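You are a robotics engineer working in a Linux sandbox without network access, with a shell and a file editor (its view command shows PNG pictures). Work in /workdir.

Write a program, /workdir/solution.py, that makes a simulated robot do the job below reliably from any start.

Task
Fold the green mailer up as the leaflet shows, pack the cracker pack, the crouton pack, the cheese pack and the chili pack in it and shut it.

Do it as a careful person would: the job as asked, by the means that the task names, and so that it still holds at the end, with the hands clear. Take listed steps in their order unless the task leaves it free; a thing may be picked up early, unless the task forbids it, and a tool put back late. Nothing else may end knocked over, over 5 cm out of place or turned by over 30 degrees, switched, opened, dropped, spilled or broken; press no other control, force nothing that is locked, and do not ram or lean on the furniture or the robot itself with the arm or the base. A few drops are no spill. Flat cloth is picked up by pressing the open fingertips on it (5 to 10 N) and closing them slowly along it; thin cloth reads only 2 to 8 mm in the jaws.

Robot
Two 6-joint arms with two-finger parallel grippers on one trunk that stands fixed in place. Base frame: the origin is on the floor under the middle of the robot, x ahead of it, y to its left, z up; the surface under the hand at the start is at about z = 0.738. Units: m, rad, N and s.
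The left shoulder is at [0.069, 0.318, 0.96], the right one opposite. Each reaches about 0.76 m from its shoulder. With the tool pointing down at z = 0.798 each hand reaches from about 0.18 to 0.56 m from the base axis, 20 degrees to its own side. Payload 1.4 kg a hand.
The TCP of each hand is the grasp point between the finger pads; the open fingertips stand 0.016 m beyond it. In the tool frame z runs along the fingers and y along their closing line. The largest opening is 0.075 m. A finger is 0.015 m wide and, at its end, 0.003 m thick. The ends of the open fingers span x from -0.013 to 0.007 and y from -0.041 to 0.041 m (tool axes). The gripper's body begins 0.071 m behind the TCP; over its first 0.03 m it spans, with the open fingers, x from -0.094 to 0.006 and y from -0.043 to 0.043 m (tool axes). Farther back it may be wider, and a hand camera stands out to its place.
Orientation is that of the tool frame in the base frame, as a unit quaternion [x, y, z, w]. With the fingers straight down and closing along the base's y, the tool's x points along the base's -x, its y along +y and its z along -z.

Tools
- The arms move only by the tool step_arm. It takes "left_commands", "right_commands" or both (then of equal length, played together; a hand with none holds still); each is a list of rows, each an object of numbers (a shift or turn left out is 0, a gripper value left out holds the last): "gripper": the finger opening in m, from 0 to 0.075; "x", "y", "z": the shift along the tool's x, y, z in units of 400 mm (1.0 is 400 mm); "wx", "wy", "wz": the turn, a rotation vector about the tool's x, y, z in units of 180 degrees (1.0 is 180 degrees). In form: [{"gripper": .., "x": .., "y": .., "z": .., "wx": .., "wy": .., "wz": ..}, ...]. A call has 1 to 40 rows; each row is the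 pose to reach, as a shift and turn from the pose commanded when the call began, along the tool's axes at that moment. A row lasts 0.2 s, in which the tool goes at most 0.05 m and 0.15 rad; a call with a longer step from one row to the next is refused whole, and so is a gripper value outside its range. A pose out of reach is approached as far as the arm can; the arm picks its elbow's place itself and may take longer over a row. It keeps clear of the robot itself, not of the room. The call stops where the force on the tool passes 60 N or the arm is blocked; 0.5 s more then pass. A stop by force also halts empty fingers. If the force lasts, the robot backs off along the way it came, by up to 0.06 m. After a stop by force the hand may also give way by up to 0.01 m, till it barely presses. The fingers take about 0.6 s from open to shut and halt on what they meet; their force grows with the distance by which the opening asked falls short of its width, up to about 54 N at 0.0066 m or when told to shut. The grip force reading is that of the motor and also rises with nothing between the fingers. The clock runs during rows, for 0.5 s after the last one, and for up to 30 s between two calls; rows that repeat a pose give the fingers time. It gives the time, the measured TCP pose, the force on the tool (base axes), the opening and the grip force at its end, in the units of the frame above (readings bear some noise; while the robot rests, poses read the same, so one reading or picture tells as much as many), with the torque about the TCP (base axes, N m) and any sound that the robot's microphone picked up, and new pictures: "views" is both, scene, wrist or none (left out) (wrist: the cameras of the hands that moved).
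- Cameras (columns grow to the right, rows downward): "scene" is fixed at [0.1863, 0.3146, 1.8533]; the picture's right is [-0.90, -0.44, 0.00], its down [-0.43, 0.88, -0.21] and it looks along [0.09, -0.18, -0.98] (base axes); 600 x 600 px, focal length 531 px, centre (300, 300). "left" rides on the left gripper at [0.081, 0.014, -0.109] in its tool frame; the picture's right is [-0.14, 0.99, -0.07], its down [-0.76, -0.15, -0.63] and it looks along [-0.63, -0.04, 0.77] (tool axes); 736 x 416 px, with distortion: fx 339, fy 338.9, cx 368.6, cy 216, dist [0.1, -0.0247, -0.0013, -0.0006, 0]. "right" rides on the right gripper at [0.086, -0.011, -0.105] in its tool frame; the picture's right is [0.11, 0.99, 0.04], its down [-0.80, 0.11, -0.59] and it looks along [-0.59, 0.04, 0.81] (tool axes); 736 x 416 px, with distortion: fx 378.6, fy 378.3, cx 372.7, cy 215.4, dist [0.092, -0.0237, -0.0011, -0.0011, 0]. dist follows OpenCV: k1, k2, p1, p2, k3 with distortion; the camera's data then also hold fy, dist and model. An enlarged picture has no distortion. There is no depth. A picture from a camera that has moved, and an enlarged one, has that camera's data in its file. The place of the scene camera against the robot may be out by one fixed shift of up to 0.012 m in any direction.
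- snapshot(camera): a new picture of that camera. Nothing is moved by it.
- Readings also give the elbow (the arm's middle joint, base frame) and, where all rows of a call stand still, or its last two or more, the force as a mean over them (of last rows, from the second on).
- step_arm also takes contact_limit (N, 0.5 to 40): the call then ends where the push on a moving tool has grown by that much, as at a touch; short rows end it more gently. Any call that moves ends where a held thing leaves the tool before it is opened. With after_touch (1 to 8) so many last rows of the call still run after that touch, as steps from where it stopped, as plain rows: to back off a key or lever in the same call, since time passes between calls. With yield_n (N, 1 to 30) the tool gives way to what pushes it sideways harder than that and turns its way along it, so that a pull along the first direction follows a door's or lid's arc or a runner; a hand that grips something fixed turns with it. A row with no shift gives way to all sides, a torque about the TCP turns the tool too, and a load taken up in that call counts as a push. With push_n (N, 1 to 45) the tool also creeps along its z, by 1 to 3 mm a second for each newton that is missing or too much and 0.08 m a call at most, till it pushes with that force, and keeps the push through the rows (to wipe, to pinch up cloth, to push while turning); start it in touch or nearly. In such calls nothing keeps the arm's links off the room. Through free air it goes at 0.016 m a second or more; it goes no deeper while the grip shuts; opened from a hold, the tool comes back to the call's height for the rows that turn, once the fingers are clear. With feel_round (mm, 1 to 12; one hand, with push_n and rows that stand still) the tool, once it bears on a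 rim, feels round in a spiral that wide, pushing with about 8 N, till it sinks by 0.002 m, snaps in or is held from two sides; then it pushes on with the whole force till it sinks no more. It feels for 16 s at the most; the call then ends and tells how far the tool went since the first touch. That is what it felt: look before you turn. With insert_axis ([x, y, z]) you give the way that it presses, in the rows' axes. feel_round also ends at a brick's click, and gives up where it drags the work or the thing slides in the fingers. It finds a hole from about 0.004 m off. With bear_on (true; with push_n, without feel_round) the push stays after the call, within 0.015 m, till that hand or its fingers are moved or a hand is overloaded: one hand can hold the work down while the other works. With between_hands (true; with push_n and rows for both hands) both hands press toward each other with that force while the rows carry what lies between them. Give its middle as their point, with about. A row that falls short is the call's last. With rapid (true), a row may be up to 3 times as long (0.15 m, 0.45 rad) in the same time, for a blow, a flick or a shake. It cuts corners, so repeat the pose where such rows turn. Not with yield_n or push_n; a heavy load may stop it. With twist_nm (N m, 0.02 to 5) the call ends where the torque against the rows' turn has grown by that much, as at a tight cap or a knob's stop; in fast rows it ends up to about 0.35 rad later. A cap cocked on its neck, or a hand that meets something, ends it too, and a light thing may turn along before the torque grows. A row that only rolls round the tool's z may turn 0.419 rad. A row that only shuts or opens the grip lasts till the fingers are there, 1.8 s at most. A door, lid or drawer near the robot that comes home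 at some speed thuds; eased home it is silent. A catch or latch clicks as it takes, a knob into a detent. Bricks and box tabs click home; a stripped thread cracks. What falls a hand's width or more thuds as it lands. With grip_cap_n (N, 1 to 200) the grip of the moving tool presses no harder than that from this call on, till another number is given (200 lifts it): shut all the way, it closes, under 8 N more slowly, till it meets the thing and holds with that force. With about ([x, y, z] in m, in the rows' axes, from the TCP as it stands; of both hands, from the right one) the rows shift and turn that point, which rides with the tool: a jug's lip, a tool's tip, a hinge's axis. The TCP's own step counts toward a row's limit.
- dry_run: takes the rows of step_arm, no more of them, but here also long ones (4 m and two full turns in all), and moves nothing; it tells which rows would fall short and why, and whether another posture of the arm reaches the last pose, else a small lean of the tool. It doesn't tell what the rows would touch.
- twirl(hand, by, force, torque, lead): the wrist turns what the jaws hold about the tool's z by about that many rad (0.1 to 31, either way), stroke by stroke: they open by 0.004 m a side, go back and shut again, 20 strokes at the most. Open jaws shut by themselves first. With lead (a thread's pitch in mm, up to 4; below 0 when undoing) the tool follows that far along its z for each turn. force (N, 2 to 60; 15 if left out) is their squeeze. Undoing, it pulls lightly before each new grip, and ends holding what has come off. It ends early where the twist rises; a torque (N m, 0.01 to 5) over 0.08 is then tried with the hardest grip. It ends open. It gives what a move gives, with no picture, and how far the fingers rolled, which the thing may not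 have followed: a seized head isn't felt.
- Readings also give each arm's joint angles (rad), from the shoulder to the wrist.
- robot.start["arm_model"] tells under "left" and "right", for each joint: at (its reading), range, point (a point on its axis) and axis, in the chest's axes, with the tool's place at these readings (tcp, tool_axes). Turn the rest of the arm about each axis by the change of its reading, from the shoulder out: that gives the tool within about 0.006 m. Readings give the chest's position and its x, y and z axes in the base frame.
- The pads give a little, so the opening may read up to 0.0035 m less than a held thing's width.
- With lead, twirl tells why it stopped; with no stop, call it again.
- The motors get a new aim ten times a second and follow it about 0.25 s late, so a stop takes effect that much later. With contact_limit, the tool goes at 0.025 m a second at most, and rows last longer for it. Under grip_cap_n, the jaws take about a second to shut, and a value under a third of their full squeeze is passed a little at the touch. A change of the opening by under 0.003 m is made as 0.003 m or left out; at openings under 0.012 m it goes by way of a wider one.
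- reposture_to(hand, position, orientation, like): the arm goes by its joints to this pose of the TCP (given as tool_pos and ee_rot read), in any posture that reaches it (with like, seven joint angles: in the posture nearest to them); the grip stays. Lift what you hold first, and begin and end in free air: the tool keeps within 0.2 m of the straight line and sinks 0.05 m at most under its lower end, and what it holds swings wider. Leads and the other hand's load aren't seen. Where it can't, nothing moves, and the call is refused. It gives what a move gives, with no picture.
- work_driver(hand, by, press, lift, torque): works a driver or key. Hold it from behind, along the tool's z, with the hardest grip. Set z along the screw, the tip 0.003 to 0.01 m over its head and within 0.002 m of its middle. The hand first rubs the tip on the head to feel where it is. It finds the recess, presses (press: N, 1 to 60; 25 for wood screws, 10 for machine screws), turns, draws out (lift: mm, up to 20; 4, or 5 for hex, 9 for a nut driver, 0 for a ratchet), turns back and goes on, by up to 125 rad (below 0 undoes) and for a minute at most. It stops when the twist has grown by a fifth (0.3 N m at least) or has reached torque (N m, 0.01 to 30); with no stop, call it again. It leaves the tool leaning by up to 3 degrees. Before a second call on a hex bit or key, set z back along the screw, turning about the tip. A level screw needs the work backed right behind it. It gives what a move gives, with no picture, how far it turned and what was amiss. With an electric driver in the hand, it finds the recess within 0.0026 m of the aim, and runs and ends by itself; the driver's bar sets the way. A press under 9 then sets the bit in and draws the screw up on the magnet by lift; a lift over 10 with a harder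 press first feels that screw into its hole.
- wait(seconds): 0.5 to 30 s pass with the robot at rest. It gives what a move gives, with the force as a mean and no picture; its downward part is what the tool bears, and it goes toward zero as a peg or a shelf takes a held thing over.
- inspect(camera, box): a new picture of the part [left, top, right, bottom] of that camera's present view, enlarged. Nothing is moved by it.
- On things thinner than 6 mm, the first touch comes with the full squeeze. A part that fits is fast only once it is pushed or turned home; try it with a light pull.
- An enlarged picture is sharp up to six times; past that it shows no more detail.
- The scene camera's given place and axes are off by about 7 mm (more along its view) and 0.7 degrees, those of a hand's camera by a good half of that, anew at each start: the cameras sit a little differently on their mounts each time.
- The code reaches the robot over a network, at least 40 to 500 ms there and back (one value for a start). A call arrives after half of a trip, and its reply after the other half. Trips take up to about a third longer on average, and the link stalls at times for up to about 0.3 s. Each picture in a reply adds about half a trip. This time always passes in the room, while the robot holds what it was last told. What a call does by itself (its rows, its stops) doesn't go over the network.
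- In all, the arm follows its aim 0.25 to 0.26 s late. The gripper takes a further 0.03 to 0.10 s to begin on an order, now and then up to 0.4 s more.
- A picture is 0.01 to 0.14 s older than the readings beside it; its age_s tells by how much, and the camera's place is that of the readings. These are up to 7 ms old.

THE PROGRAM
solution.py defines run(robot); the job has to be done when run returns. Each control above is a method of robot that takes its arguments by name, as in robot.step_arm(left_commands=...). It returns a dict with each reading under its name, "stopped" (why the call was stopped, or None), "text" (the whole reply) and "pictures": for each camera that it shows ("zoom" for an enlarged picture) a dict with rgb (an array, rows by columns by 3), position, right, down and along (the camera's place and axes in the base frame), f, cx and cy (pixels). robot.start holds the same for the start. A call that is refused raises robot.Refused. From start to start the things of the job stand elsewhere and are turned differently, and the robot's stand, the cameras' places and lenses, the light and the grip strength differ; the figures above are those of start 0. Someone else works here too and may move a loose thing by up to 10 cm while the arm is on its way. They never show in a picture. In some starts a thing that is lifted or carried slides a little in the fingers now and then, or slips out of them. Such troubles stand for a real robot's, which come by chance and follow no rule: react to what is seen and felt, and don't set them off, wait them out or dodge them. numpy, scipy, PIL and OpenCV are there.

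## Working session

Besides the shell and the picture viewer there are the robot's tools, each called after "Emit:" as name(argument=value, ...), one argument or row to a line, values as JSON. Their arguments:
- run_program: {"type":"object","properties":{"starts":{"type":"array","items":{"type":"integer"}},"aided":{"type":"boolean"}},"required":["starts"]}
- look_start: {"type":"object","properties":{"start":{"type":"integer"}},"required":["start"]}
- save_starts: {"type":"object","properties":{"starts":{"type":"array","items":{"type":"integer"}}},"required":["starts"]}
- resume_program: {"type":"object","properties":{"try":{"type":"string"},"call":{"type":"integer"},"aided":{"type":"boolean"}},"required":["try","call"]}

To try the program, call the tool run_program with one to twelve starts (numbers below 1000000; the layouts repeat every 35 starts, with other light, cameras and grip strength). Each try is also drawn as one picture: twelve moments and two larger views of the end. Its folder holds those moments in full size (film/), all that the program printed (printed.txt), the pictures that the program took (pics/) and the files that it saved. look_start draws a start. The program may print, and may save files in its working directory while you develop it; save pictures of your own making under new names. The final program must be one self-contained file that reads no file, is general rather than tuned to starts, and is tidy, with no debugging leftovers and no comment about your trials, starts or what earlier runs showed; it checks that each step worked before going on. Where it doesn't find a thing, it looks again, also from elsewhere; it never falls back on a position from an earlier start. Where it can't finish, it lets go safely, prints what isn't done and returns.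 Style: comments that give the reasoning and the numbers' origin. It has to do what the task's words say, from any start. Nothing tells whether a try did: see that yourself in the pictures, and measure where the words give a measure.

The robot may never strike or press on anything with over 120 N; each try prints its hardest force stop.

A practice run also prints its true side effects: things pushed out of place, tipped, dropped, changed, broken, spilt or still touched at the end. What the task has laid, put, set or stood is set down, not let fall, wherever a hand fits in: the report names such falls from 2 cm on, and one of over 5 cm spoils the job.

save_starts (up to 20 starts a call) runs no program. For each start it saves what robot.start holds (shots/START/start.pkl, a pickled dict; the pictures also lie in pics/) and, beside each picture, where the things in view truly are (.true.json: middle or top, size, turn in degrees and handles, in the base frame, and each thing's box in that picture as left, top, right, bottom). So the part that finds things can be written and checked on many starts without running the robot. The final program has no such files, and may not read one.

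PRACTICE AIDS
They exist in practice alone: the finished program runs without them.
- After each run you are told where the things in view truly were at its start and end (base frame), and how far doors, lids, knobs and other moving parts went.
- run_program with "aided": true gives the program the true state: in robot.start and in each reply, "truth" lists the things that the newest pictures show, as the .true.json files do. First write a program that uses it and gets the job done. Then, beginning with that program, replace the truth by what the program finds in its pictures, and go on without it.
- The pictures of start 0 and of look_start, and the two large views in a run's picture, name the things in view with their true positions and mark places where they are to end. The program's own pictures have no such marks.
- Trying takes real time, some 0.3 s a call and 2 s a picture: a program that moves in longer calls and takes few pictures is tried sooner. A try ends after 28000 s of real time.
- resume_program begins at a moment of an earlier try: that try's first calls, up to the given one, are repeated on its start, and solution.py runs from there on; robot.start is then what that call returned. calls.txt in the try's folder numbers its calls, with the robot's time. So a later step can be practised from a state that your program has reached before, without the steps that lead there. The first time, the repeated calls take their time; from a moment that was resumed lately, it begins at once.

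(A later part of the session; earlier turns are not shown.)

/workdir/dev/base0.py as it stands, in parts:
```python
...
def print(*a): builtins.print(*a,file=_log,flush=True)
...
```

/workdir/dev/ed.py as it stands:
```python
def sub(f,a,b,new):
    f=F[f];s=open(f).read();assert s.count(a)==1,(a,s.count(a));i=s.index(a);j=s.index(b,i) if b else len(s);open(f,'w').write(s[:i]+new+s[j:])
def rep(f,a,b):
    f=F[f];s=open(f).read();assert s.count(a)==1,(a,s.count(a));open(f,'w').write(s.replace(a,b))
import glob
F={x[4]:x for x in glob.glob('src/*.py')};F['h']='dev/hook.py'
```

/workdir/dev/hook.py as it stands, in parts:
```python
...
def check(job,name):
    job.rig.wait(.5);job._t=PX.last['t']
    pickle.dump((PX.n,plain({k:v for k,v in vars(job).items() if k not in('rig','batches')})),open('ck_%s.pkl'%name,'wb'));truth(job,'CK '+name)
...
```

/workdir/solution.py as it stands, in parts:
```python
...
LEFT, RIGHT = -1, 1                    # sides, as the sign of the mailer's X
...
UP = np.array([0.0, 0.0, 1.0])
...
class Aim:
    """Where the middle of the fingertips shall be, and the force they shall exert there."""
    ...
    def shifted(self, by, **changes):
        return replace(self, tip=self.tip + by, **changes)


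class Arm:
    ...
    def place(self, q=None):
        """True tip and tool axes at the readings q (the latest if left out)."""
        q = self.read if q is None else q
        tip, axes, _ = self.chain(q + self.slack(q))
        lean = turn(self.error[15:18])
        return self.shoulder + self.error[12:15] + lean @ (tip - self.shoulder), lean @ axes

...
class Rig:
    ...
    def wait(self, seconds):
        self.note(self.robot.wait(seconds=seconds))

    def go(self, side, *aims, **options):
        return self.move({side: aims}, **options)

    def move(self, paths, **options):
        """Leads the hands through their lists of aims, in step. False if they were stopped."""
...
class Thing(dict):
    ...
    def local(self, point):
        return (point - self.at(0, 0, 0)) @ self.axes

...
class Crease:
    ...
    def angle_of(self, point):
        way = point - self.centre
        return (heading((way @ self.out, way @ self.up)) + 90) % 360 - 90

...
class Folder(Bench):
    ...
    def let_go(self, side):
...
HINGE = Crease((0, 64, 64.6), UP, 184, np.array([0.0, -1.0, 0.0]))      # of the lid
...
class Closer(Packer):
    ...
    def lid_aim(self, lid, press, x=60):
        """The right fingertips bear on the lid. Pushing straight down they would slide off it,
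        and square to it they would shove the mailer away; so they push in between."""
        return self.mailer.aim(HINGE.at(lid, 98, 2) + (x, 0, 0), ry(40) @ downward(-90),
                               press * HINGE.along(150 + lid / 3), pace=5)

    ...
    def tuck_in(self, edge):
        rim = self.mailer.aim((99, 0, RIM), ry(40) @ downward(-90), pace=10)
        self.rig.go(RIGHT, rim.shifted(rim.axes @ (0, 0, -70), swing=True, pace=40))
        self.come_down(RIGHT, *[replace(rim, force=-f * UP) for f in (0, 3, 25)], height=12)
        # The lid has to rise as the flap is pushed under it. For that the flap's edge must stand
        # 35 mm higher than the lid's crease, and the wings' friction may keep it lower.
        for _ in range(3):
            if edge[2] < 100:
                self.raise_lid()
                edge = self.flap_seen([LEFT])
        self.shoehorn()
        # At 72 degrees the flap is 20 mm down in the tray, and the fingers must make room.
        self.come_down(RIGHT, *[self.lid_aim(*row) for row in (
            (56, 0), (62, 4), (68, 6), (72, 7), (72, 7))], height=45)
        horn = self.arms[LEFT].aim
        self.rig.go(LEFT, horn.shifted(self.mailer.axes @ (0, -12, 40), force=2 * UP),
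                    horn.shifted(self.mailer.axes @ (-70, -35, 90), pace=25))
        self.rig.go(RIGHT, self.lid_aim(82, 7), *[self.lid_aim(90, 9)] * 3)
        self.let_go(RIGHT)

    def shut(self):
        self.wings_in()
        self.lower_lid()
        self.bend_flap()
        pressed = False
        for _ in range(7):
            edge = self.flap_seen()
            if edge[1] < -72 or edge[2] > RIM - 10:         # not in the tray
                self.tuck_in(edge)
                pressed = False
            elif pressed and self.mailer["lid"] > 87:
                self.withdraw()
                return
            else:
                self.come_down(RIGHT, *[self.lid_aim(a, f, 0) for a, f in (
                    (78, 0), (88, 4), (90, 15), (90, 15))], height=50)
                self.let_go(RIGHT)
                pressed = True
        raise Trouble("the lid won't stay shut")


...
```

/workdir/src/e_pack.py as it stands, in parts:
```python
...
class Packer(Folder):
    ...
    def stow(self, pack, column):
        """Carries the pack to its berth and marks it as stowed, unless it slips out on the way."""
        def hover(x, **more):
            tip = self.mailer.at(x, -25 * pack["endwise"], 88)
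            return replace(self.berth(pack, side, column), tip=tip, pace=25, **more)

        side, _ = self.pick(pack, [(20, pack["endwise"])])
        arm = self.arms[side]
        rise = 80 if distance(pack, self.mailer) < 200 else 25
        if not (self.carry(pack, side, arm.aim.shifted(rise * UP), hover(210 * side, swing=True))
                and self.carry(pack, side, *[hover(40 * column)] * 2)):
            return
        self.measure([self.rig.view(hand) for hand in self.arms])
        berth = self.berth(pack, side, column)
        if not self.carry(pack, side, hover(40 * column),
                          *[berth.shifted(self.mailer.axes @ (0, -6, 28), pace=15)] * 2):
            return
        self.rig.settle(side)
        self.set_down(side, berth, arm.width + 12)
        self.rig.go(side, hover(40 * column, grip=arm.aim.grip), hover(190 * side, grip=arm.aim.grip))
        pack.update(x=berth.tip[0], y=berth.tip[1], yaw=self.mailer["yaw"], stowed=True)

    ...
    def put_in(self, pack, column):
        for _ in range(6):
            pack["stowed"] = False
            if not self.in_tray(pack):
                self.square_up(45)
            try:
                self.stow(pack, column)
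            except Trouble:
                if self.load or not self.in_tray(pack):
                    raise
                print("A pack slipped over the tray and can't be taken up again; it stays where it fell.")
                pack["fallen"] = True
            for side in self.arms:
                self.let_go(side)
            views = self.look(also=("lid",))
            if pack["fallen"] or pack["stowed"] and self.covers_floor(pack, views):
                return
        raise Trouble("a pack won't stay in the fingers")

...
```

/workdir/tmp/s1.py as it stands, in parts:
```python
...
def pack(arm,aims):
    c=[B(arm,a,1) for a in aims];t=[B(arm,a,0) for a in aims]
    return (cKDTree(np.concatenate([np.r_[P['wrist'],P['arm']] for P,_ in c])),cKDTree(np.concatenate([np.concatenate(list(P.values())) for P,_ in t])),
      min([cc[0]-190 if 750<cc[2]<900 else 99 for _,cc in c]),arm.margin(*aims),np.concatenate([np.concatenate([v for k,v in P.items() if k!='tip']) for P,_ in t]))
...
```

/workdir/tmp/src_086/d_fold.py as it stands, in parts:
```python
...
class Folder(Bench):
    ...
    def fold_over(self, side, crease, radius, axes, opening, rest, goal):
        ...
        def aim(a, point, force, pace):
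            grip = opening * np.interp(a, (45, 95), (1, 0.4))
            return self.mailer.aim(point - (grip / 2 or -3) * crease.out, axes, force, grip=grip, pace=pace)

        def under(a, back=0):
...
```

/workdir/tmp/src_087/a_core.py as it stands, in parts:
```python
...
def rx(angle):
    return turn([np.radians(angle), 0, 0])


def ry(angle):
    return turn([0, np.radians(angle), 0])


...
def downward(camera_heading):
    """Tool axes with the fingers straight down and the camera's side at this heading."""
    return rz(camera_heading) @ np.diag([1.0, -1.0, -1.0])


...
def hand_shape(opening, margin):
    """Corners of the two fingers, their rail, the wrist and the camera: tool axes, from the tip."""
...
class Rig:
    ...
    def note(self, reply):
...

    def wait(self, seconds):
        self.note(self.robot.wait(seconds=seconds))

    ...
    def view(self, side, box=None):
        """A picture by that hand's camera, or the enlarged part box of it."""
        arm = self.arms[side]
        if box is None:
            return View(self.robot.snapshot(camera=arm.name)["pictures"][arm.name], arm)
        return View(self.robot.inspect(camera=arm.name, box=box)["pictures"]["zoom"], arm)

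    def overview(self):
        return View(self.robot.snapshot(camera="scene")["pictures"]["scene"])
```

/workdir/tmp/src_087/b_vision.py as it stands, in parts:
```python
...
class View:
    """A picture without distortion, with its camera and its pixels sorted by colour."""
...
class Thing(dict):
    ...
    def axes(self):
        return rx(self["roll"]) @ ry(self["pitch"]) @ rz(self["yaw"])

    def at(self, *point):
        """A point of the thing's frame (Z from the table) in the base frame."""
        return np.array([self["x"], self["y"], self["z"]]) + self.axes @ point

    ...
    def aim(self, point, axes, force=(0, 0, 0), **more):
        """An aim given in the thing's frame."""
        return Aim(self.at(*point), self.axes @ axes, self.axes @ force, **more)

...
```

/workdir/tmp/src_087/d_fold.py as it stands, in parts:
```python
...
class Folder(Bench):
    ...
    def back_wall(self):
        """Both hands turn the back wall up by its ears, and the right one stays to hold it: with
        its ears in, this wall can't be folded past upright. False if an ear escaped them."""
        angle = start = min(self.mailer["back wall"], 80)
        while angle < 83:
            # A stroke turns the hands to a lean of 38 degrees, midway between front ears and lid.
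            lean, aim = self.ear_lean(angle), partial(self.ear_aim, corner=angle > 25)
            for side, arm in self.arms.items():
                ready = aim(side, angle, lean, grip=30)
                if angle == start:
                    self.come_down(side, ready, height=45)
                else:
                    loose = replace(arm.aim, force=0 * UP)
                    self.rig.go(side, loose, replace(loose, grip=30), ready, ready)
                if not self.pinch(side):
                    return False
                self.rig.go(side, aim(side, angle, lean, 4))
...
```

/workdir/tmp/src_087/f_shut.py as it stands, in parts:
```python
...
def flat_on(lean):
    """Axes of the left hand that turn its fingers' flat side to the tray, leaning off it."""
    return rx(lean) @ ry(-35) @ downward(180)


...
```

```bash
cd /workdir && python3 - <<'E'
exec(open('dev/ed.py').read())
sub('f','        horn = self.arms[LEFT].aim','    def shut(','''        # The fingertip lags by up to 10 degrees, and by more if the flap has caught on something.
        # Then the hands ease off first, or they would swivel the mailer as it comes free.
        entered = HINGE.angle_of(self.mailer.local(self.arms[RIGHT].place()[0])) > 58
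        if not entered:
            self.rig.move({side: [Aim(*self.arms[side].place(), -press * UP, pace=6)]
                           for side, press in ((LEFT, 0), (RIGHT, 5))})
        horn = self.arms[LEFT].aim
        self.rig.go(LEFT, horn.shifted(self.mailer.axes @ (0, -12, 40), force=2 * UP),
                    horn.shifted(self.mailer.axes @ (-70, -35, 90), pace=25))
        if entered:
            self.rig.go(RIGHT, self.lid_aim(82, 7), *[self.lid_aim(90, 9)] * 3)
        self.let_go(RIGHT)

''')
E
cat dev/build.py; cat dev/full.py; python3 dev/build.py final && awk 'length>100{n++} length>110{m++} END{print n,m,NR}' solution.py; python3 - <<'E'
import re
s=open('/workdir/solution.py').read()
for n in set(re.findall(r'def (\w+)',s))|set(re.findall(r'^([A-Z_]+) =',s,re.M)):
    if len(re.findall(r'\b'+n+r'\b',s))<2 : print('unused',n)
print([l for l in s.split('\n') if '.wait(' in l or 'box' in l])
E
python3 -m pyflakes solution.py; grep -n 'wait\|ZOOMS\|box' dev/hook.py
```

```text
import sys,glob,base64,zlib,pickle,os
# build.py final | build.py exp [runprefix[,runprefix] checkpoint]
src=''.join(open(f).read() for f in sorted(glob.glob('src/*.py')))
if sys.argv[1]!='final':
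    st=[]
    if len(sys.argv)>2:
        for f in [f for r in sys.argv[2].split(',') for c in sys.argv[3].split(',') for f in sorted(glob.glob('runs/%s/ck_%s.pkl'%(r if 'start' in r else r+'*',c)))]:
            b=open(f,'rb').read();st.append((f.split('ck_')[1][:-4],base64.b64encode(zlib.compress(b)).decode()));print(f.split('/')[1],st[-1][0],pickle.loads(b)[0],end='; ')
    src+='STATE=%r\nCK=None\n%s\n'%(st,os.environ.get('X',''))+open('dev/hook.py').read()+open('dev/%s.py'%sys.argv[1]).read()
open('solution.py','w').write(src.rstrip()+'\n');compile(src,'solution.py','exec')
def main(job):
    if not DRY: trace(job,globals().get('ZOOMS',()))
    S=[('survey',job.survey),('laid',job.lay_out),('beL',partial(job.back_ear,LEFT)),('beR',partial(job.back_ear,RIGHT)),('fw',job.front_wall)]
    S+=[(n+'LR'[s>0],partial(f,s)) for n,f in(('fe',job.front_ear),('ls',job.lift_side)) for s in(LEFT,RIGHT)]
    S+=[('lw',job.left_wall),('tray',job.right_wall),('packed',job.pack_up),('shut',job.shut)]
    first=[n for n,_ in S].index(CK)+1 if CK else 0
    for n,f in S[first:]:
        t=time.time();f();check(job,n);log('REAL',n,round(time.time()-t))
        if n=='survey': tablemap(job,job.workplace())
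        if n=='packed': packs(job)
        if n in(globals().get('LAST'),globals().get('LASTS',{}).get(CK)): break
SEQ={'lid':[46,66,90,90],'tuck flap':[30,90,90]}
64 4 2056
unused __missing__
['        self.note(self.robot.wait(seconds=seconds))', '    def view(self, side, box=None):', '        """A picture by that hand\'s camera, or the enlarged part box of it."""', '        if box is None:', '        return View(self.robot.inspect(camera=arm.name, box=box)["pictures"]["zoom"], arm)']
43:    PX.inspect(camera='scene',box=[int(u[0]-h),int(u[1]-h),int(u[0]+h),int(u[1]+h)])
60:    job.rig.wait(.5);job._t=PX.last['t']
python3.13: No module named pyflakes
```

```bash
cd /workdir && grep -n 'entered' src/f_shut.py && grep -c held_off src/e_pack.py; grep -n 'view(\|\.view\b' dev/hook.py; awk 'length>108{print FILENAME":"FNR": "$0}' src/*.py
```

```text
164:        entered = HINGE.angle_of(self.mailer.local(self.arms[RIGHT].place()[0])) > 58
165:        if not entered:
171:        if entered:
0
41:    if not hasattr(job,'_cam'): job._cam=job.rig.overview()
124:    v=job.rig.view(side);p=job.mailer.at(*P);u=v.pixels(p);h=size*v.lens[0,0]/((p-v.position)@v.axes[:,2])/2;u=np.clip(u,h,np.array(v.mask.shape[::-1])-h)
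125:    return job.rig.view(side,[int(u[0]-h),int(u[1]-h),int(u[0]+h),int(u[1]+h)])
src/c_setup.py:101:         return Aim(self.arms[side].shoulder - 215 * axes[:, 0] + 20 * UP, axes, grip=75, swing=True, pace=40)
src/c_setup.py:212:             nearest = min((aim.tip + np.vstack(hand_shape(0, 0)[2:]) @ aim.axes.T)[:, 0].min() for aim in aims)
src/c_setup.py:269:         return self.mailer["front wall"] > 0 and all(np.abs(self.mailer.local(pack.at(0, 0, 0)))[:2] < (110, 70))
src/c_setup.py:450:         cost = 40 * np.maximum(lacks, 0).sum(0) + np.linalg.norm(grid[..., :2] - (420, -330 * side), axis=-1)
src/c_setup.py:453:         for spot, roll in product(grid.reshape(-1, 3)[np.argsort(cost, None)[:3000]], (0, 40, -40, 80, -80)):
src/d_fold.py:160:             grip, tipped = opening * np.interp(a, (45, 95), (1, 0.4)), rx(np.interp(a, (25, 55), (-tilt, 0)))
src/f_shut.py:110:         self.rig.move({side: [self.mailer.aim((200 * side, -80, 150), ry(25 * side) @ downward(90 * side - 90),
src/f_shut.py:119:             return self.mailer.aim((38, y + 2 - back, max(z - 24, 10)), flat_on(30), (0, push, push / 2), pace=6)
src/f_shut.py:212:                     self.rig.go(side, self.arms[side].aim.shifted(80 * UP), home.shifted(80 * UP, swing=True))
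```

```bash
cd /workdir && python3 - <<'E'
exec(open('dev/ed.py').read())
sub('a','    def wait(self','    def go(','')
sub('a','    def view(self','    def overview','''    def view(self, side):
        arm = self.arms[side]
        return View(self.robot.snapshot(camera=arm.name)["pictures"][arm.name], arm)

''')
rep('h','job.rig.wait(.5)','job.rig.note(job.rig.robot.wait(seconds=.5))')
rep('c','''        return Aim(self.arms[side].shoulder - 215 * axes[:, 0] + 20 * UP, axes, grip=75, swing=True, pace=40)
''','''        tip = self.arms[side].shoulder - 215 * axes[:, 0] + 20 * UP
        return Aim(tip, axes, grip=75, swing=True, pace=40)
''')
rep('c','''            arm = self.arms[side]
            nearest = min((aim.tip + np.vstack(hand_shape(0, 0)[2:]) @ aim.axes.T)[:, 0].min() for aim in aims)
''','''            arm, body = self.arms[side], np.vstack(hand_shape(0, 0)[2:])
            nearest = min((aim.tip + body @ aim.axes.T)[:, 0].min() for aim in aims)
''')
rep('c','''        return self.mailer["front wall"] > 0 and all(np.abs(self.mailer.local(pack.at(0, 0, 0)))[:2] < (110, 70))
''','''        x, y, _ = self.mailer.local(pack.at(0, 0, 0))
        return self.mailer["front wall"] > 0 and abs(x) < 110 and abs(y) < 70
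''')
rep('c','''        cost = 40 * np.maximum(lacks, 0).sum(0) + np.linalg.norm(grid[..., :2] - (420, -330 * side), axis=-1)
''','''        remote = np.linalg.norm(grid[..., :2] - (420, -330 * side), axis=-1)
        spots = grid.reshape(-1, 3)[np.argsort(40 * np.maximum(lacks, 0).sum(0) + remote, None)]
''')
rep('c','product(grid.reshape(-1, 3)[np.argsort(cost, None)[:3000]], (0,','product(spots[:3000], (0,')
rep('d','''            grip, tipped = opening * np.interp(a, (45, 95), (1, 0.4)), rx(np.interp(a, (25, 55), (-tilt, 0)))
''','''            grip = opening * np.interp(a, (45, 95), (1, 0.4))
            tipped = rx(np.interp(a, (25, 55), (-tilt, 0)))
''')
rep('f','''        self.rig.move({side: [self.mailer.aim((200 * side, -80, 150), ry(25 * side) @ downward(90 * side - 90),
                                              grip=75, swing=True, pace=40)] * 2 for side in sides})
''','''        def beside(side):
            return self.mailer.aim((200 * side, -80, 150), ry(25 * side) @ downward(90 * side - 90),
                                   grip=75, swing=True, pace=40)

        self.rig.move({side: [beside(side)] * 2 for side in sides})
''')
rep('f','''            return self.mailer.aim((38, y + 2 - back, max(z - 24, 10)), flat_on(30), (0, push, push / 2), pace=6)
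''','''            return self.mailer.aim((38, y + 2 - back, max(z - 24, 10)), flat_on(30),
                                   (0, push, push / 2), pace=6)
''')
rep('f','''                    self.rig.go(side, self.arms[side].aim.shifted(80 * UP), home.shifted(80 * UP, swing=True))
''','''                    self.rig.go(side, arm.aim.shifted(80 * UP), home.shifted(80 * UP, swing=True))
''')
rep('f','''        for side in self.arms:
            with suppress''','''        for side, arm in self.arms.items():
            with suppress''')
E
python3 dev/build.py full 087_start43 packed; pkill -f mem.txt; free -m; df -h /workdir | tail -1
```

```text
087_start43 packed 720;                total        used        free      shared  buff/cache   available
Mem:            3984         371        3643          13         187        3612
Swap:              0           0           0
/dev/vda        252G  5.2G   76G   7% /
```

Emit:
run_program(
  starts=[42,46,50,70,72,73,75,80,82,83,87],
  aided=true,
)

```text
start 42: the program ran to its end; ended at 1461 s after 746 calls; force stops 0; side effects: none; picture: runs/088_start42/film.png
truly, at the start (base frame, m): green mailer middle [0.343, 0.227, 0.733], turned -67.0 degrees; cracker pack middle [0.201, 0.55, 0.741], turned 14.0 degrees; green mailer inside top [0.347, 0.229, 0.735], turned -67.0 degrees; crouton pack middle [0.59, -0.013, 0.741], turned -62.0 degrees; cheese pack middle [0.441, 0.56, 0.741], turned -60.0 degrees; chili pack middle [0.425, -0.139, 0.739], turned 126.0 degrees; green mailer left inner wall middle [0.263, 0.415, 0.733], turned to 0.0 degrees (shut 90.0, open 0.0); green mailer left wall top middle [0.277, 0.384, 0.733], turned to 0.0 degrees (shut 90.0, open 0.0); green mailer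 left outer wall middle [0.29, 0.352, 0.733], turned to 0.0 degrees (shut 90.0, open 0.0); green mailer left back ear middle [0.38, 0.383, 0.733], turned to 0.0 degrees (shut 90.0, open 0.0); green mailer left front ear middle [0.206, 0.309, 0.733], turned to -0.0 degrees (shut 90.0, open 0.0); green mailer left lid wing middle [0.473, 0.408, 0.733], turned to 0.0 degrees (shut 90.0, open 0.0); green mailer back wall middle [0.431, 0.265, 0.733], turned to -0.0 degrees (shut 90.0, open 0.0); green mailer front wall middle [0.256, 0.19, 0.733], turned to 0.0 degrees (shut 90.0, open 0.0); green mailer lid middle [0.518, 0.302, 0.733], turned to -0.0 degrees (shut 90.0, open 0.0); green mailer tuck flap middle [0.601, 0.337, 0.733], turned to -0.0 degrees (shut 90.0, open 0.0)
truly, at the end (base frame, m): green mailer middle [0.442, -0.004, 0.733], turned -96.0 degrees; green mailer right wall top middle [0.432, -0.103, 0.796], turned to 93.8 degrees (shut 90.0, open 0.0); green mailer right lid wing middle [0.433, -0.095, 0.77], turned to 89.0 degrees (shut 90.0, open 0.0); green mailer right outer wall middle [0.432, -0.107, 0.765], turned to 89.6 degrees (shut 90.0, open 0.0); green mailer right inner wall middle [0.432, -0.099, 0.765], turned to 85.5 degrees (shut 90.0, open 0.0); green mailer left wall top middle [0.453, 0.096, 0.796], turned to 90.9 degrees (shut 90.0, open 0.0); green mailer front wall middle [0.378, 0.003, 0.764], turned to 89.3 degrees (shut 90.0, open 0.0); green mailer tuck flap middle [0.381, 0.003, 0.763], turned to 88.5 degrees (shut 90.0, open 0.0); green mailer left lid wing middle [0.452, 0.088, 0.77], turned to 89.0 degrees (shut 90.0, open 0.0); green mailer left outer wall middle [0.453, 0.099, 0.765], turned to 89.6 degrees (shut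 90.0, open 0.0); green mailer left inner wall middle [0.453, 0.092, 0.765], turned to 88.4 degrees (shut 90.0, open 0.0); green mailer lid middle [0.443, -0.004, 0.794], turned to 91.1 degrees (shut 90.0, open 0.0); green mailer back wall middle [0.505, -0.01, 0.765], turned to 91.0 degrees (shut 90.0, open 0.0)
truly, parts that move: green mailer left inner wall turns from 90 (shut) to 0 (open) degrees: 0 at the start, 0 to 109.5 on the way, 88.4 at the end; green mailer left wall top turns from 90 (shut) to 0 (open) degrees: 0 at the start, 0 to 98.8 on the way, 90.9 at the end; green mailer left outer wall turns from 90 (shut) to 0 (open) degrees: 0 at the start, 0 to 90.4 on the way, 89.6 at the end; green mailer left back ear turns from 90 (shut) to 0 (open) degrees: 0 at the start, 0 to 156.3 on the way, 89.6 at the end; green mailer left front ear turns from 90 (shut) to 0 (open) degrees: -0 at the start, -0.2 to 162.9 on the way, 89.6 at the end; green mailer left lid wing turns from 90 (shut) to 0 (open) degrees: 0 at the start, 0 to 96.8 on the way, 89 at the end; green mailer back wall turns from 90 (shut) to 0 (open) degrees: -0 at the start, -0.1 to 91.2 on the way, 91 at the end; green mailer front wall turns from 90 (shut) to 0 (open) degrees: 0 at the start, 0 to 134.1 on the way, 89.3 at the end

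start 46: the program ran to its end; ended at 1388 s after 774 calls; force stops 0; side effects: none; picture: runs/088_start46/film.png
truly, at the start (base frame, m): green mailer middle [0.366, 0.016, 0.745], turned -122.0 degrees; cracker pack middle [0.679, 0.123, 0.752], turned 146.0 degrees; green mailer inside top [0.369, 0.014, 0.747], turned -122.0 degrees; crouton pack middle [0.444, -0.319, 0.752], turned -148.0 degrees; cheese pack middle [0.315, -0.267, 0.753], turned 27.0 degrees; chili pack middle [0.549, 0.426, 0.752], turned 119.0 degrees; green mailer right outer wall middle [0.295, -0.099, 0.745], turned to 0.0 degrees (shut 90.0, open 0.0); green mailer right wall top middle [0.277, -0.129, 0.745], turned to 0.0 degrees (shut 90.0, open 0.0); green mailer right back ear middle [0.379, -0.143, 0.745], turned to 0.0 degrees (shut 90.0, open 0.0); green mailer right inner wall middle [0.259, -0.158, 0.745], turned to 0.0 degrees (shut 90.0, open 0.0); green mailer right front ear middle [0.218, -0.044, 0.745], turned to -0.0 degrees (shut 90.0, open 0.0); green mailer back wall middle [0.448, -0.034, 0.745], turned to -0.0 degrees (shut 90.0, open 0.0); green mailer right lid wing middle [0.468, -0.182, 0.745], turned to 0.0 degrees (shut 90.0, open 0.0); green mailer front wall middle [0.285, 0.066, 0.745], turned to 0.0 degrees (shut 90.0, open 0.0); green mailer lid middle [0.527, -0.083, 0.745], turned to -0.0 degrees (shut 90.0, open 0.0); green mailer left outer wall middle [0.437, 0.131, 0.745], turned to 0.0 degrees (shut 90.0, open 0.0)
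truly, at the end (base frame, m): green mailer middle [0.459, 0.006, 0.745], turned -90.0 degrees; green mailer left wall top middle [0.459, 0.107, 0.808], turned to 90.8 degrees (shut 90.0, open 0.0); green mailer right wall top middle [0.46, -0.094, 0.808], turned to 90.8 degrees (shut 90.0, open 0.0); green mailer left lid wing middle [0.459, 0.099, 0.782], turned to 89.0 degrees (shut 90.0, open 0.0); green mailer right lid wing middle [0.459, -0.086, 0.782], turned to 88.4 degrees (shut 90.0, open 0.0); green mailer right outer wall middle [0.46, -0.097, 0.777], turned to 89.6 degrees (shut 90.0, open 0.0); green mailer left outer wall middle [0.459, 0.11, 0.777], turned to 89.6 degrees (shut 90.0, open 0.0); green mailer left inner wall middle [0.459, 0.103, 0.777], turned to 88.6 degrees (shut 90.0, open 0.0); green mailer right inner wall middle [0.46, -0.09, 0.777], turned to 89.1 degrees (shut 90.0, open 0.0); green mailer front wall middle [0.395, 0.006, 0.776], turned to 89.2 degrees (shut 90.0, open 0.0); green mailer tuck flap middle [0.398, 0.006, 0.775], turned to 88.7 degrees (shut 90.0, open 0.0); green mailer lid middle [0.46, 0.006, 0.806], turned to 90.9 degrees (shut 90.0, open 0.0); green mailer back wall middle [0.523, 0.006, 0.777], turned to 91.2 degrees (shut 90.0, open 0.0)
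truly, parts that move: green mailer right outer wall turns from 90 (shut) to 0 (open) degrees: 0 at the start, 0 to 90.4 on the way, 89.6 at the end; green mailer right wall top turns from 90 (shut) to 0 (open) degrees: 0 at the start, 0 to 99 on the way, 90.8 at the end; green mailer right back ear turns from 90 (shut) to 0 (open) degrees: 0 at the start, 0 to 157.3 on the way, 89.6 at the end; green mailer right inner wall turns from 90 (shut) to 0 (open) degrees: 0 at the start, 0 to 110.1 on the way, 89.1 at the end; green mailer right front ear turns from 90 (shut) to 0 (open) degrees: -0 at the start, -2.2 to 162.3 on the way, 89.6 at the end; green mailer back wall turns from 90 (shut) to 0 (open) degrees: -0 at the start, -0.2 to 91.2 on the way, 91.2 at the end; green mailer right lid wing turns from 90 (shut) to 0 (open) degrees: 0 at the start, 0 to 94.6 on the way, 88.4 at the end; green mailer front wall turns from 90 (shut) to 0 (open) degrees: 0 at the start, 0 to 135.5 on the way, 89.2 at the end

start 50: the program ran to its end; ended at 1356 s after 746 calls; force stops 0; side effects: none; picture: runs/088_start50/film.png
truly, at the start (base frame, m): green mailer middle [0.415, 0.097, 0.746], turned -128.0 degrees; cracker pack middle [0.573, -0.245, 0.753], turned 129.0 degrees; green mailer inside top [0.418, 0.094, 0.747], turned -128.0 degrees; crouton pack middle [0.438, 0.47, 0.753], turned 107.0 degrees; cheese pack middle [0.337, -0.187, 0.753], turned 43.0 degrees; chili pack middle [0.673, 0.383, 0.752], turned -27.0 degrees; green mailer right inner wall middle [0.289, -0.064, 0.746], turned to 0.0 degrees (shut 90.0, open 0.0); green mailer right wall top middle [0.31, -0.037, 0.746], turned to 0.0 degrees (shut 90.0, open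 0.0); green mailer right outer wall middle [0.331, -0.01, 0.746], turned to 0.0 degrees (shut 90.0, open 0.0); green mailer right front ear middle [0.261, 0.054, 0.746], turned to -0.0 degrees (shut 90.0, open 0.0); green mailer right back ear middle [0.41, -0.063, 0.746], turned to 0.0 degrees (shut 90.0, open 0.0); green mailer left front ear middle [0.42, 0.256, 0.746], turned to -0.0 degrees (shut 90.0, open 0.0); green mailer front wall middle [0.34, 0.155, 0.746], turned to 0.0 degrees (shut 90.0, open 0.0); green mailer back wall middle [0.49, 0.038, 0.746], turned to -0.0 degrees (shut 90.0, open 0.0); green mailer right lid wing middle [0.494, -0.112, 0.746], turned to 0.0 degrees (shut 90.0, open 0.0); green mailer left outer wall middle [0.498, 0.203, 0.746], turned to 0.0 degrees (shut 90.0, open 0.0)
truly, at the end (base frame, m): green mailer middle [0.459, -0.002, 0.746], turned -95.0 degrees; green mailer right wall top middle [0.45, -0.102, 0.809], turned to 92.5 degrees (shut 90.0, open 0.0); green mailer left wall top middle [0.468, 0.098, 0.809], turned to 91.6 degrees (shut 90.0, open 0.0); green mailer right lid wing middle [0.45, -0.094, 0.783], turned to 89.0 degrees (shut 90.0, open 0.0); green mailer right outer wall middle [0.449, -0.105, 0.778], turned to 89.6 degrees (shut 90.0, open 0.0); green mailer right inner wall middle [0.45, -0.098, 0.778], turned to 86.8 degrees (shut 90.0, open 0.0); green mailer left lid wing middle [0.468, 0.09, 0.783], turned to 89.0 degrees (shut 90.0, open 0.0); green mailer left outer wall middle [0.469, 0.101, 0.778], turned to 89.6 degrees (shut 90.0, open 0.0); green mailer left inner wall middle [0.468, 0.094, 0.778], turned to 87.8 degrees (shut 90.0, open 0.0); green mailer front wall middle [0.395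, 0.004, 0.777], turned to 89.2 degrees (shut 90.0, open 0.0); green mailer tuck flap middle [0.398, 0.003, 0.776], turned to 88.6 degrees (shut 90.0, open 0.0); green mailer lid middle [0.459, -0.002, 0.807], turned to 91.0 degrees (shut 90.0, open 0.0); green mailer back wall middle [0.522, -0.008, 0.778], turned to 91.2 degrees (shut 90.0, open 0.0)
truly, parts that move: green mailer right inner wall turns from 90 (shut) to 0 (open) degrees: 0 at the start, 0 to 108.5 on the way, 86.8 at the end; green mailer right wall top turns from 90 (shut) to 0 (open) degrees: 0 at the start, 0 to 99.1 on the way, 92.5 at the end; green mailer right outer wall turns from 90 (shut) to 0 (open) degrees: 0 at the start, -0.1 to 90.4 on the way, 89.6 at the end; green mailer right front ear turns from 90 (shut) to 0 (open) degrees: -0 at the start, -1.7 to 159.8 on the way, 89.6 at the end; green mailer right back ear turns from 90 (shut) to 0 (open) degrees: 0 at the start, 0 to 157.9 on the way, 89.6 at the end; green mailer left front ear turns from 90 (shut) to 0 (open) degrees: -0 at the start, -1.7 to 162.2 on the way, 89.6 at the end; green mailer front wall turns from 90 (shut) to 0 (open) degrees: 0 at the start, 0 to 135.2 on the way, 89.2 at the end; green mailer back wall turns from 90 (shut) to 0 (open) degrees: -0 at the start, -0.1 to 91.2 on the way, 91.2 at the end

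start 70: the program ran to its end; ended at 658 s after 339 calls; force stops 0; side effects: none; picture: runs/088_start70/film.png
truly, at the start (base frame, m): green mailer middle [0.286, 0.143, 0.739], turned -90.0 degrees; cracker pack middle [0.243, 0.603, 0.747], turned -112.0 degrees; green mailer inside top [0.29, 0.143, 0.741], turned -90.0 degrees; crouton pack middle [0.355, -0.247, 0.747], turned -5.0 degrees; cheese pack middle [0.346, 0.575, 0.746], turned -138.0 degrees; chili pack middle [0.416, -0.067, 0.746], turned -116.0 degrees; green mailer right outer wall middle [0.287, 0.008, 0.739], turned to 0.0 degrees (shut 90.0, open 0.0); green mailer right wall top middle [0.287, -0.027, 0.739], turned to 0.0 degrees (shut 90.0, open 0.0); green mailer right front ear middle [0.193, 0.014, 0.739], turned to -0.0 degrees (shut 90.0, open 0.0); green mailer right inner wall middle [0.287, -0.061, 0.739], turned to 0.0 degrees (shut 90.0, open 0.0); green mailer right back ear middle [0.381, 0.015, 0.739], turned to 0.0 degrees (shut 90.0, open 0.0); green mailer front wall middle [0.191, 0.142, 0.739], turned to 0.0 degrees (shut 90.0, open 0.0); green mailer back wall middle [0.382, 0.143, 0.739], turned to -0.0 degrees (shut 90.0, open 0.0); green mailer left wall top middle [0.286, 0.313, 0.739], turned to 0.0 degrees (shut 90.0, open 0.0); green mailer left outer wall middle [0.286, 0.278, 0.739], turned to 0.0 degrees (shut 90.0, open 0.0); green mailer right lid wing middle [0.478, 0.028, 0.739], turned to 0.0 degrees (shut 90.0, open 0.0)
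truly, at the end (base frame, m): green mailer middle [0.276, 0.139, 0.739], turned -91.0 degrees; cracker pack middle [0.243, 0.603, 0.747], turned -112.0 degrees; green mailer inside top [0.28, 0.139, 0.741], turned -91.0 degrees; crouton pack middle [0.519, -0.282, 0.747], turned 2.0 degrees; cheese pack middle [0.346, 0.575, 0.746], turned -138.0 degrees; chili pack middle [0.43, -0.347, 0.746], turned 173.0 degrees; green mailer left back ear middle [0.37, 0.237, 0.771], turned to 90.0 degrees (shut 90.0, open 0.0); green mailer front wall middle [0.181, 0.142, 0.74], turned to 1.3 degrees (shut 90.0, open 0.0); green mailer left outer wall middle [0.28, 0.274, 0.739], turned to 0.0 degrees (shut 90.0, open 0.0); green mailer left front ear middle [0.185, 0.27, 0.741], turned to 1.0 degrees (shut 90.0, open 0.0); green mailer left wall top middle [0.281, 0.309, 0.739], turned to -0.0 degrees (shut 90.0, open 0.0); green mailer back wall middle [0.372, 0.137, 0.743], turned to 6.3 degrees (shut 90.0, open 0.0); green mailer left inner wall middle [0.281, 0.343, 0.739], turned to -0.0 degrees (shut 90.0, open 0.0); green mailer right back ear middle [0.365, 0.036, 0.771], turned to 88.6 degrees (shut 90.0, open 0.0); green mailer right inner wall middle [0.271, -0.065, 0.741], turned to 0.1 degrees (shut 90.0, open 0.0); green mailer right wall top middle [0.272, -0.031, 0.74], turned to 0.3 degrees (shut 90.0, open 0.0)
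truly, parts that move: green mailer right outer wall turns from 90 (shut) to 0 (open) degrees: 0 at the start, -1.3 to 1 on the way, 1 at the end; green mailer right wall top turns from 90 (shut) to 0 (open) degrees: 0 at the start, 0 to 0.3 on the way, 0.3 at the end; green mailer right front ear turns from 90 (shut) to 0 (open) degrees: -0 at the start, -0 to 1.4 on the way, 1.4 at the end; green mailer right inner wall turns from 90 (shut) to 0 (open) degrees: 0 at the start, 0 to 0.2 on the way, 0.1 at the end; green mailer right back ear turns from 90 (shut) to 0 (open) degrees: 0 at the start, 0 to 153.2 on the way, 88.6 at the end; green mailer front wall turns from 90 (shut) to 0 (open) degrees: 0 at the start, 0 to 3.5 on the way, 1.3 at the end; green mailer back wall turns from 90 (shut) to 0 (open) degrees: -0 at the start, -0 to 19.8 on the way, 6.3 at the end; green mailer left wall top turns from 90 (shut) to 0 (open) degrees: 0 at the start, 0 to 0 on the way, -0 at the end

start 72: the program ran to its end; ended at 1192 s after 672 calls; force stops 0; side effects: none; picture: runs/088_start72/film.png
truly, at the start (base frame, m): green mailer middle [0.499, 0.114, 0.747], turned 137.0 degrees; cracker pack middle [0.418, 0.458, 0.755], turned -18.0 degrees; green mailer inside top [0.496, 0.111, 0.748], turned 137.0 degrees; crouton pack middle [0.552, 0.336, 0.755], turned -85.0 degrees; cheese pack middle [0.576, -0.235, 0.754], turned -65.0 degrees; chili pack middle [0.323, -0.256, 0.753], turned -19.0 degrees; green mailer tuck flap middle [0.307, -0.089, 0.747], turned to -0.0 degrees (shut 90.0, open 0.0); green mailer right inner wall middle [0.35, 0.254, 0.747], turned to 0.0 degrees (shut 90.0, open 0.0); green mailer right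 wall top middle [0.375, 0.23, 0.747], turned to 0.0 degrees (shut 90.0, open 0.0); green mailer lid middle [0.369, -0.024, 0.747], turned to 0.0 degrees (shut 90.0, open 0.0); green mailer right lid wing middle [0.284, 0.055, 0.747], turned to 0.0 degrees (shut 90.0, open 0.0); green mailer right outer wall middle [0.401, 0.207, 0.747], turned to 0.0 degrees (shut 90.0, open 0.0); green mailer right back ear middle [0.341, 0.134, 0.747], turned to 0.0 degrees (shut 90.0, open 0.0); green mailer right front ear middle [0.47, 0.271, 0.747], turned to -0.0 degrees (shut 90.0, open 0.0); green mailer left lid wing middle [0.452, -0.104, 0.747], turned to 0.0 degrees (shut 90.0, open 0.0); green mailer back wall middle [0.433, 0.044, 0.747], turned to -0.0 degrees (shut 90.0, open 0.0)
truly, at the end (base frame, m): green mailer middle [0.392, -0.005, 0.747], turned -91.0 degrees; cracker pack middle [0.418, 0.458, 0.755], turned -18.0 degrees; green mailer inside top [0.396, -0.005, 0.748], turned -91.0 degrees; crouton pack middle [0.522, 0.406, 0.755], turned 13.0 degrees; cheese pack middle [0.518, -0.429, 0.754], turned -16.0 degrees; chili pack middle [0.409, -0.442, 0.753], turned -22.0 degrees; green mailer right wall top middle [0.39, -0.105, 0.81], turned to 90.6 degrees (shut 90.0, open 0.0); green mailer right lid wing middle [0.454, -0.122, 0.874], turned to 5.2 degrees (shut 90.0, open 0.0); green mailer right outer wall middle [0.39, -0.109, 0.779], turned to 89.6 degrees (shut 90.0, open 0.0); green mailer right inner wall middle [0.39, -0.101, 0.779], turned to 88.8 degrees (shut 90.0, open 0.0); dome lid middle [0.399, 0.716, 0.754], turned 137.0 degrees; green mailer tuck flap middle [0.46, -0.006, 0.963], turned to 0.0 degrees (shut 90.0, open 0.0); green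 mailer right back ear middle [0.426, -0.106, 0.778], turned to 89.6 degrees (shut 90.0, open 0.0); green mailer front wall middle [0.328, -0.004, 0.778], turned to 89.2 degrees (shut 90.0, open 0.0); green mailer lid middle [0.458, -0.006, 0.872], turned to -0.3 degrees (shut 90.0, open 0.0); wooden taster spoon middle [0.302, 0.792, 0.795], turned -88.0 degrees
truly, parts that move: green mailer tuck flap turns from 90 (shut) to 0 (open) degrees: -0 at the start, -0.1 to -0 on the way, 0 at the end; green mailer right inner wall turns from 90 (shut) to 0 (open) degrees: 0 at the start, 0 to 110.8 on the way, 88.8 at the end; green mailer right wall top turns from 90 (shut) to 0 (open) degrees: 0 at the start, 0 to 99.1 on the way, 90.6 at the end; green mailer lid turns from 90 (shut) to 0 (open) degrees: 0 at the start, -1.3 to 0.2 on the way, -0.3 at the end; green mailer right lid wing turns from 90 (shut) to 0 (open) degrees: 0 at the start, 0 to 8.4 on the way, 5.2 at the end; green mailer right outer wall turns from 90 (shut) to 0 (open) degrees: 0 at the start, 0 to 90.4 on the way, 89.6 at the end; green mailer right back ear turns from 90 (shut) to 0 (open) degrees: 0 at the start, 0 to 154.9 on the way, 89.6 at the end; green mailer right front ear turns from 90 (shut) to 0 (open) degrees: -0 at the start, -1.4 to 161.1 on the way, 89.6 at the end

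start 73: the program ran to its end; ended at 1444 s after 843 calls; force stops 0; side effects: none; picture: runs/088_start73/film.png
truly, at the start (base frame, m): green mailer middle [0.469, 0.107, 0.741], turned -72.0 degrees; cracker pack middle [0.674, 0.51, 0.749], turned 86.0 degrees; green mailer inside top [0.473, 0.108, 0.742], turned -72.0 degrees; crouton pack middle [0.458, 0.436, 0.749], turned -21.0 degrees; cheese pack middle [0.515, -0.216, 0.748], turned 59.0 degrees; chili pack middle [0.656, -0.097, 0.747], turned -171.0 degrees; dome lid middle [0.367, 0.714, 0.748], turned 103.0 degrees; wooden taster spoon middle [0.243, 0.801, 0.788], turned -78.0 degrees; green mailer left inner wall middle [0.407, 0.301, 0.741], turned to 0.0 degrees (shut 90.0, open 0.0); green mailer left wall top middle [0.417, 0.269, 0.741], turned to 0.0 degrees (shut 90.0, open 0.0); wooden taster spoon middle [0.232, 0.85, 0.788], turned -78.0 degrees; green mailer left front ear middle [0.34, 0.201, 0.741], turned to -0.0 degrees (shut 90.0, open 0.0); green mailer left outer wall middle [0.428, 0.235, 0.741], turned to 0.0 degrees (shut 90.0, open 0.0); dome lid middle [0.482, 0.755, 0.748], turned 119.0 degrees; spoon holder middle [0.227, 0.875, 0.75], turned -78.0 degrees
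truly, at the end (base frame, m): green mailer middle [0.463, -0.015, 0.741], turned -95.0 degrees; green mailer right wall top middle [0.453, -0.115, 0.804], turned to 90.7 degrees (shut 90.0, open 0.0); green mailer left wall top middle [0.472, 0.085, 0.804], turned to 89.8 degrees (shut 90.0, open 0.0); green mailer right lid wing middle [0.454, -0.107, 0.778], turned to 89.0 degrees (shut 90.0, open 0.0); green mailer right outer wall middle [0.453, -0.118, 0.773], turned to 89.6 degrees (shut 90.0, open 0.0); green mailer right inner wall middle [0.453, -0.111, 0.773], turned to 88.6 degrees (shut 90.0, open 0.0); green mailer left lid wing middle [0.471, 0.077, 0.778], turned to 89.0 degrees (shut 90.0, open 0.0); green mailer left outer wall middle [0.472, 0.088, 0.773], turned to 89.6 degrees (shut 90.0, open 0.0); green mailer left inner wall middle [0.472, 0.081, 0.773], turned to 89.5 degrees (shut 90.0, open 0.0); green mailer front wall middle [0.398, -0.009, 0.772], turned to 89.2 degrees (shut 90.0, open 0.0); green mailer tuck flap middle [0.401, -0.009, 0.771], turned to 88.6 degrees (shut 90.0, open 0.0); green mailer lid middle [0.463, -0.015, 0.801], turned to 91.0 degrees (shut 90.0, open 0.0); green mailer back wall middle [0.526, -0.021, 0.772], turned to 91.1 degrees (shut 90.0, open 0.0)
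truly, parts that move: green mailer left inner wall turns from 90 (shut) to 0 (open) degrees: 0 at the start, 0 to 109.7 on the way, 89.5 at the end; green mailer left wall top turns from 90 (shut) to 0 (open) degrees: 0 at the start, 0 to 98.7 on the way, 89.8 at the end; green mailer left front ear turns from 90 (shut) to 0 (open) degrees: -0 at the start, -2.8 to 158.5 on the way, 89.6 at the end; green mailer left outer wall turns from 90 (shut) to 0 (open) degrees: 0 at the start, 0 to 90.4 on the way, 89.6 at the end; green mailer left back ear turns from 90 (shut) to 0 (open) degrees: 0 at the start, 0 to 160.3 on the way, 89.6 at the end; green mailer front wall turns from 90 (shut) to 0 (open) degrees: 0 at the start, 0 to 135.9 on the way, 89.2 at the end; green mailer right front ear turns from 90 (shut) to 0 (open) degrees: -0 at the start, -2.8 to 163.7 on the way, 89.6 at the end; green mailer left lid wing turns from 90 (shut) to 0 (open) degrees: 0 at the start, 0 to 93.6 on the way, 89 at the end

start 75: the program ran to its end; ended at 1351 s after 807 calls; force stops 0; side effects: none; picture: runs/088_start75/film.png
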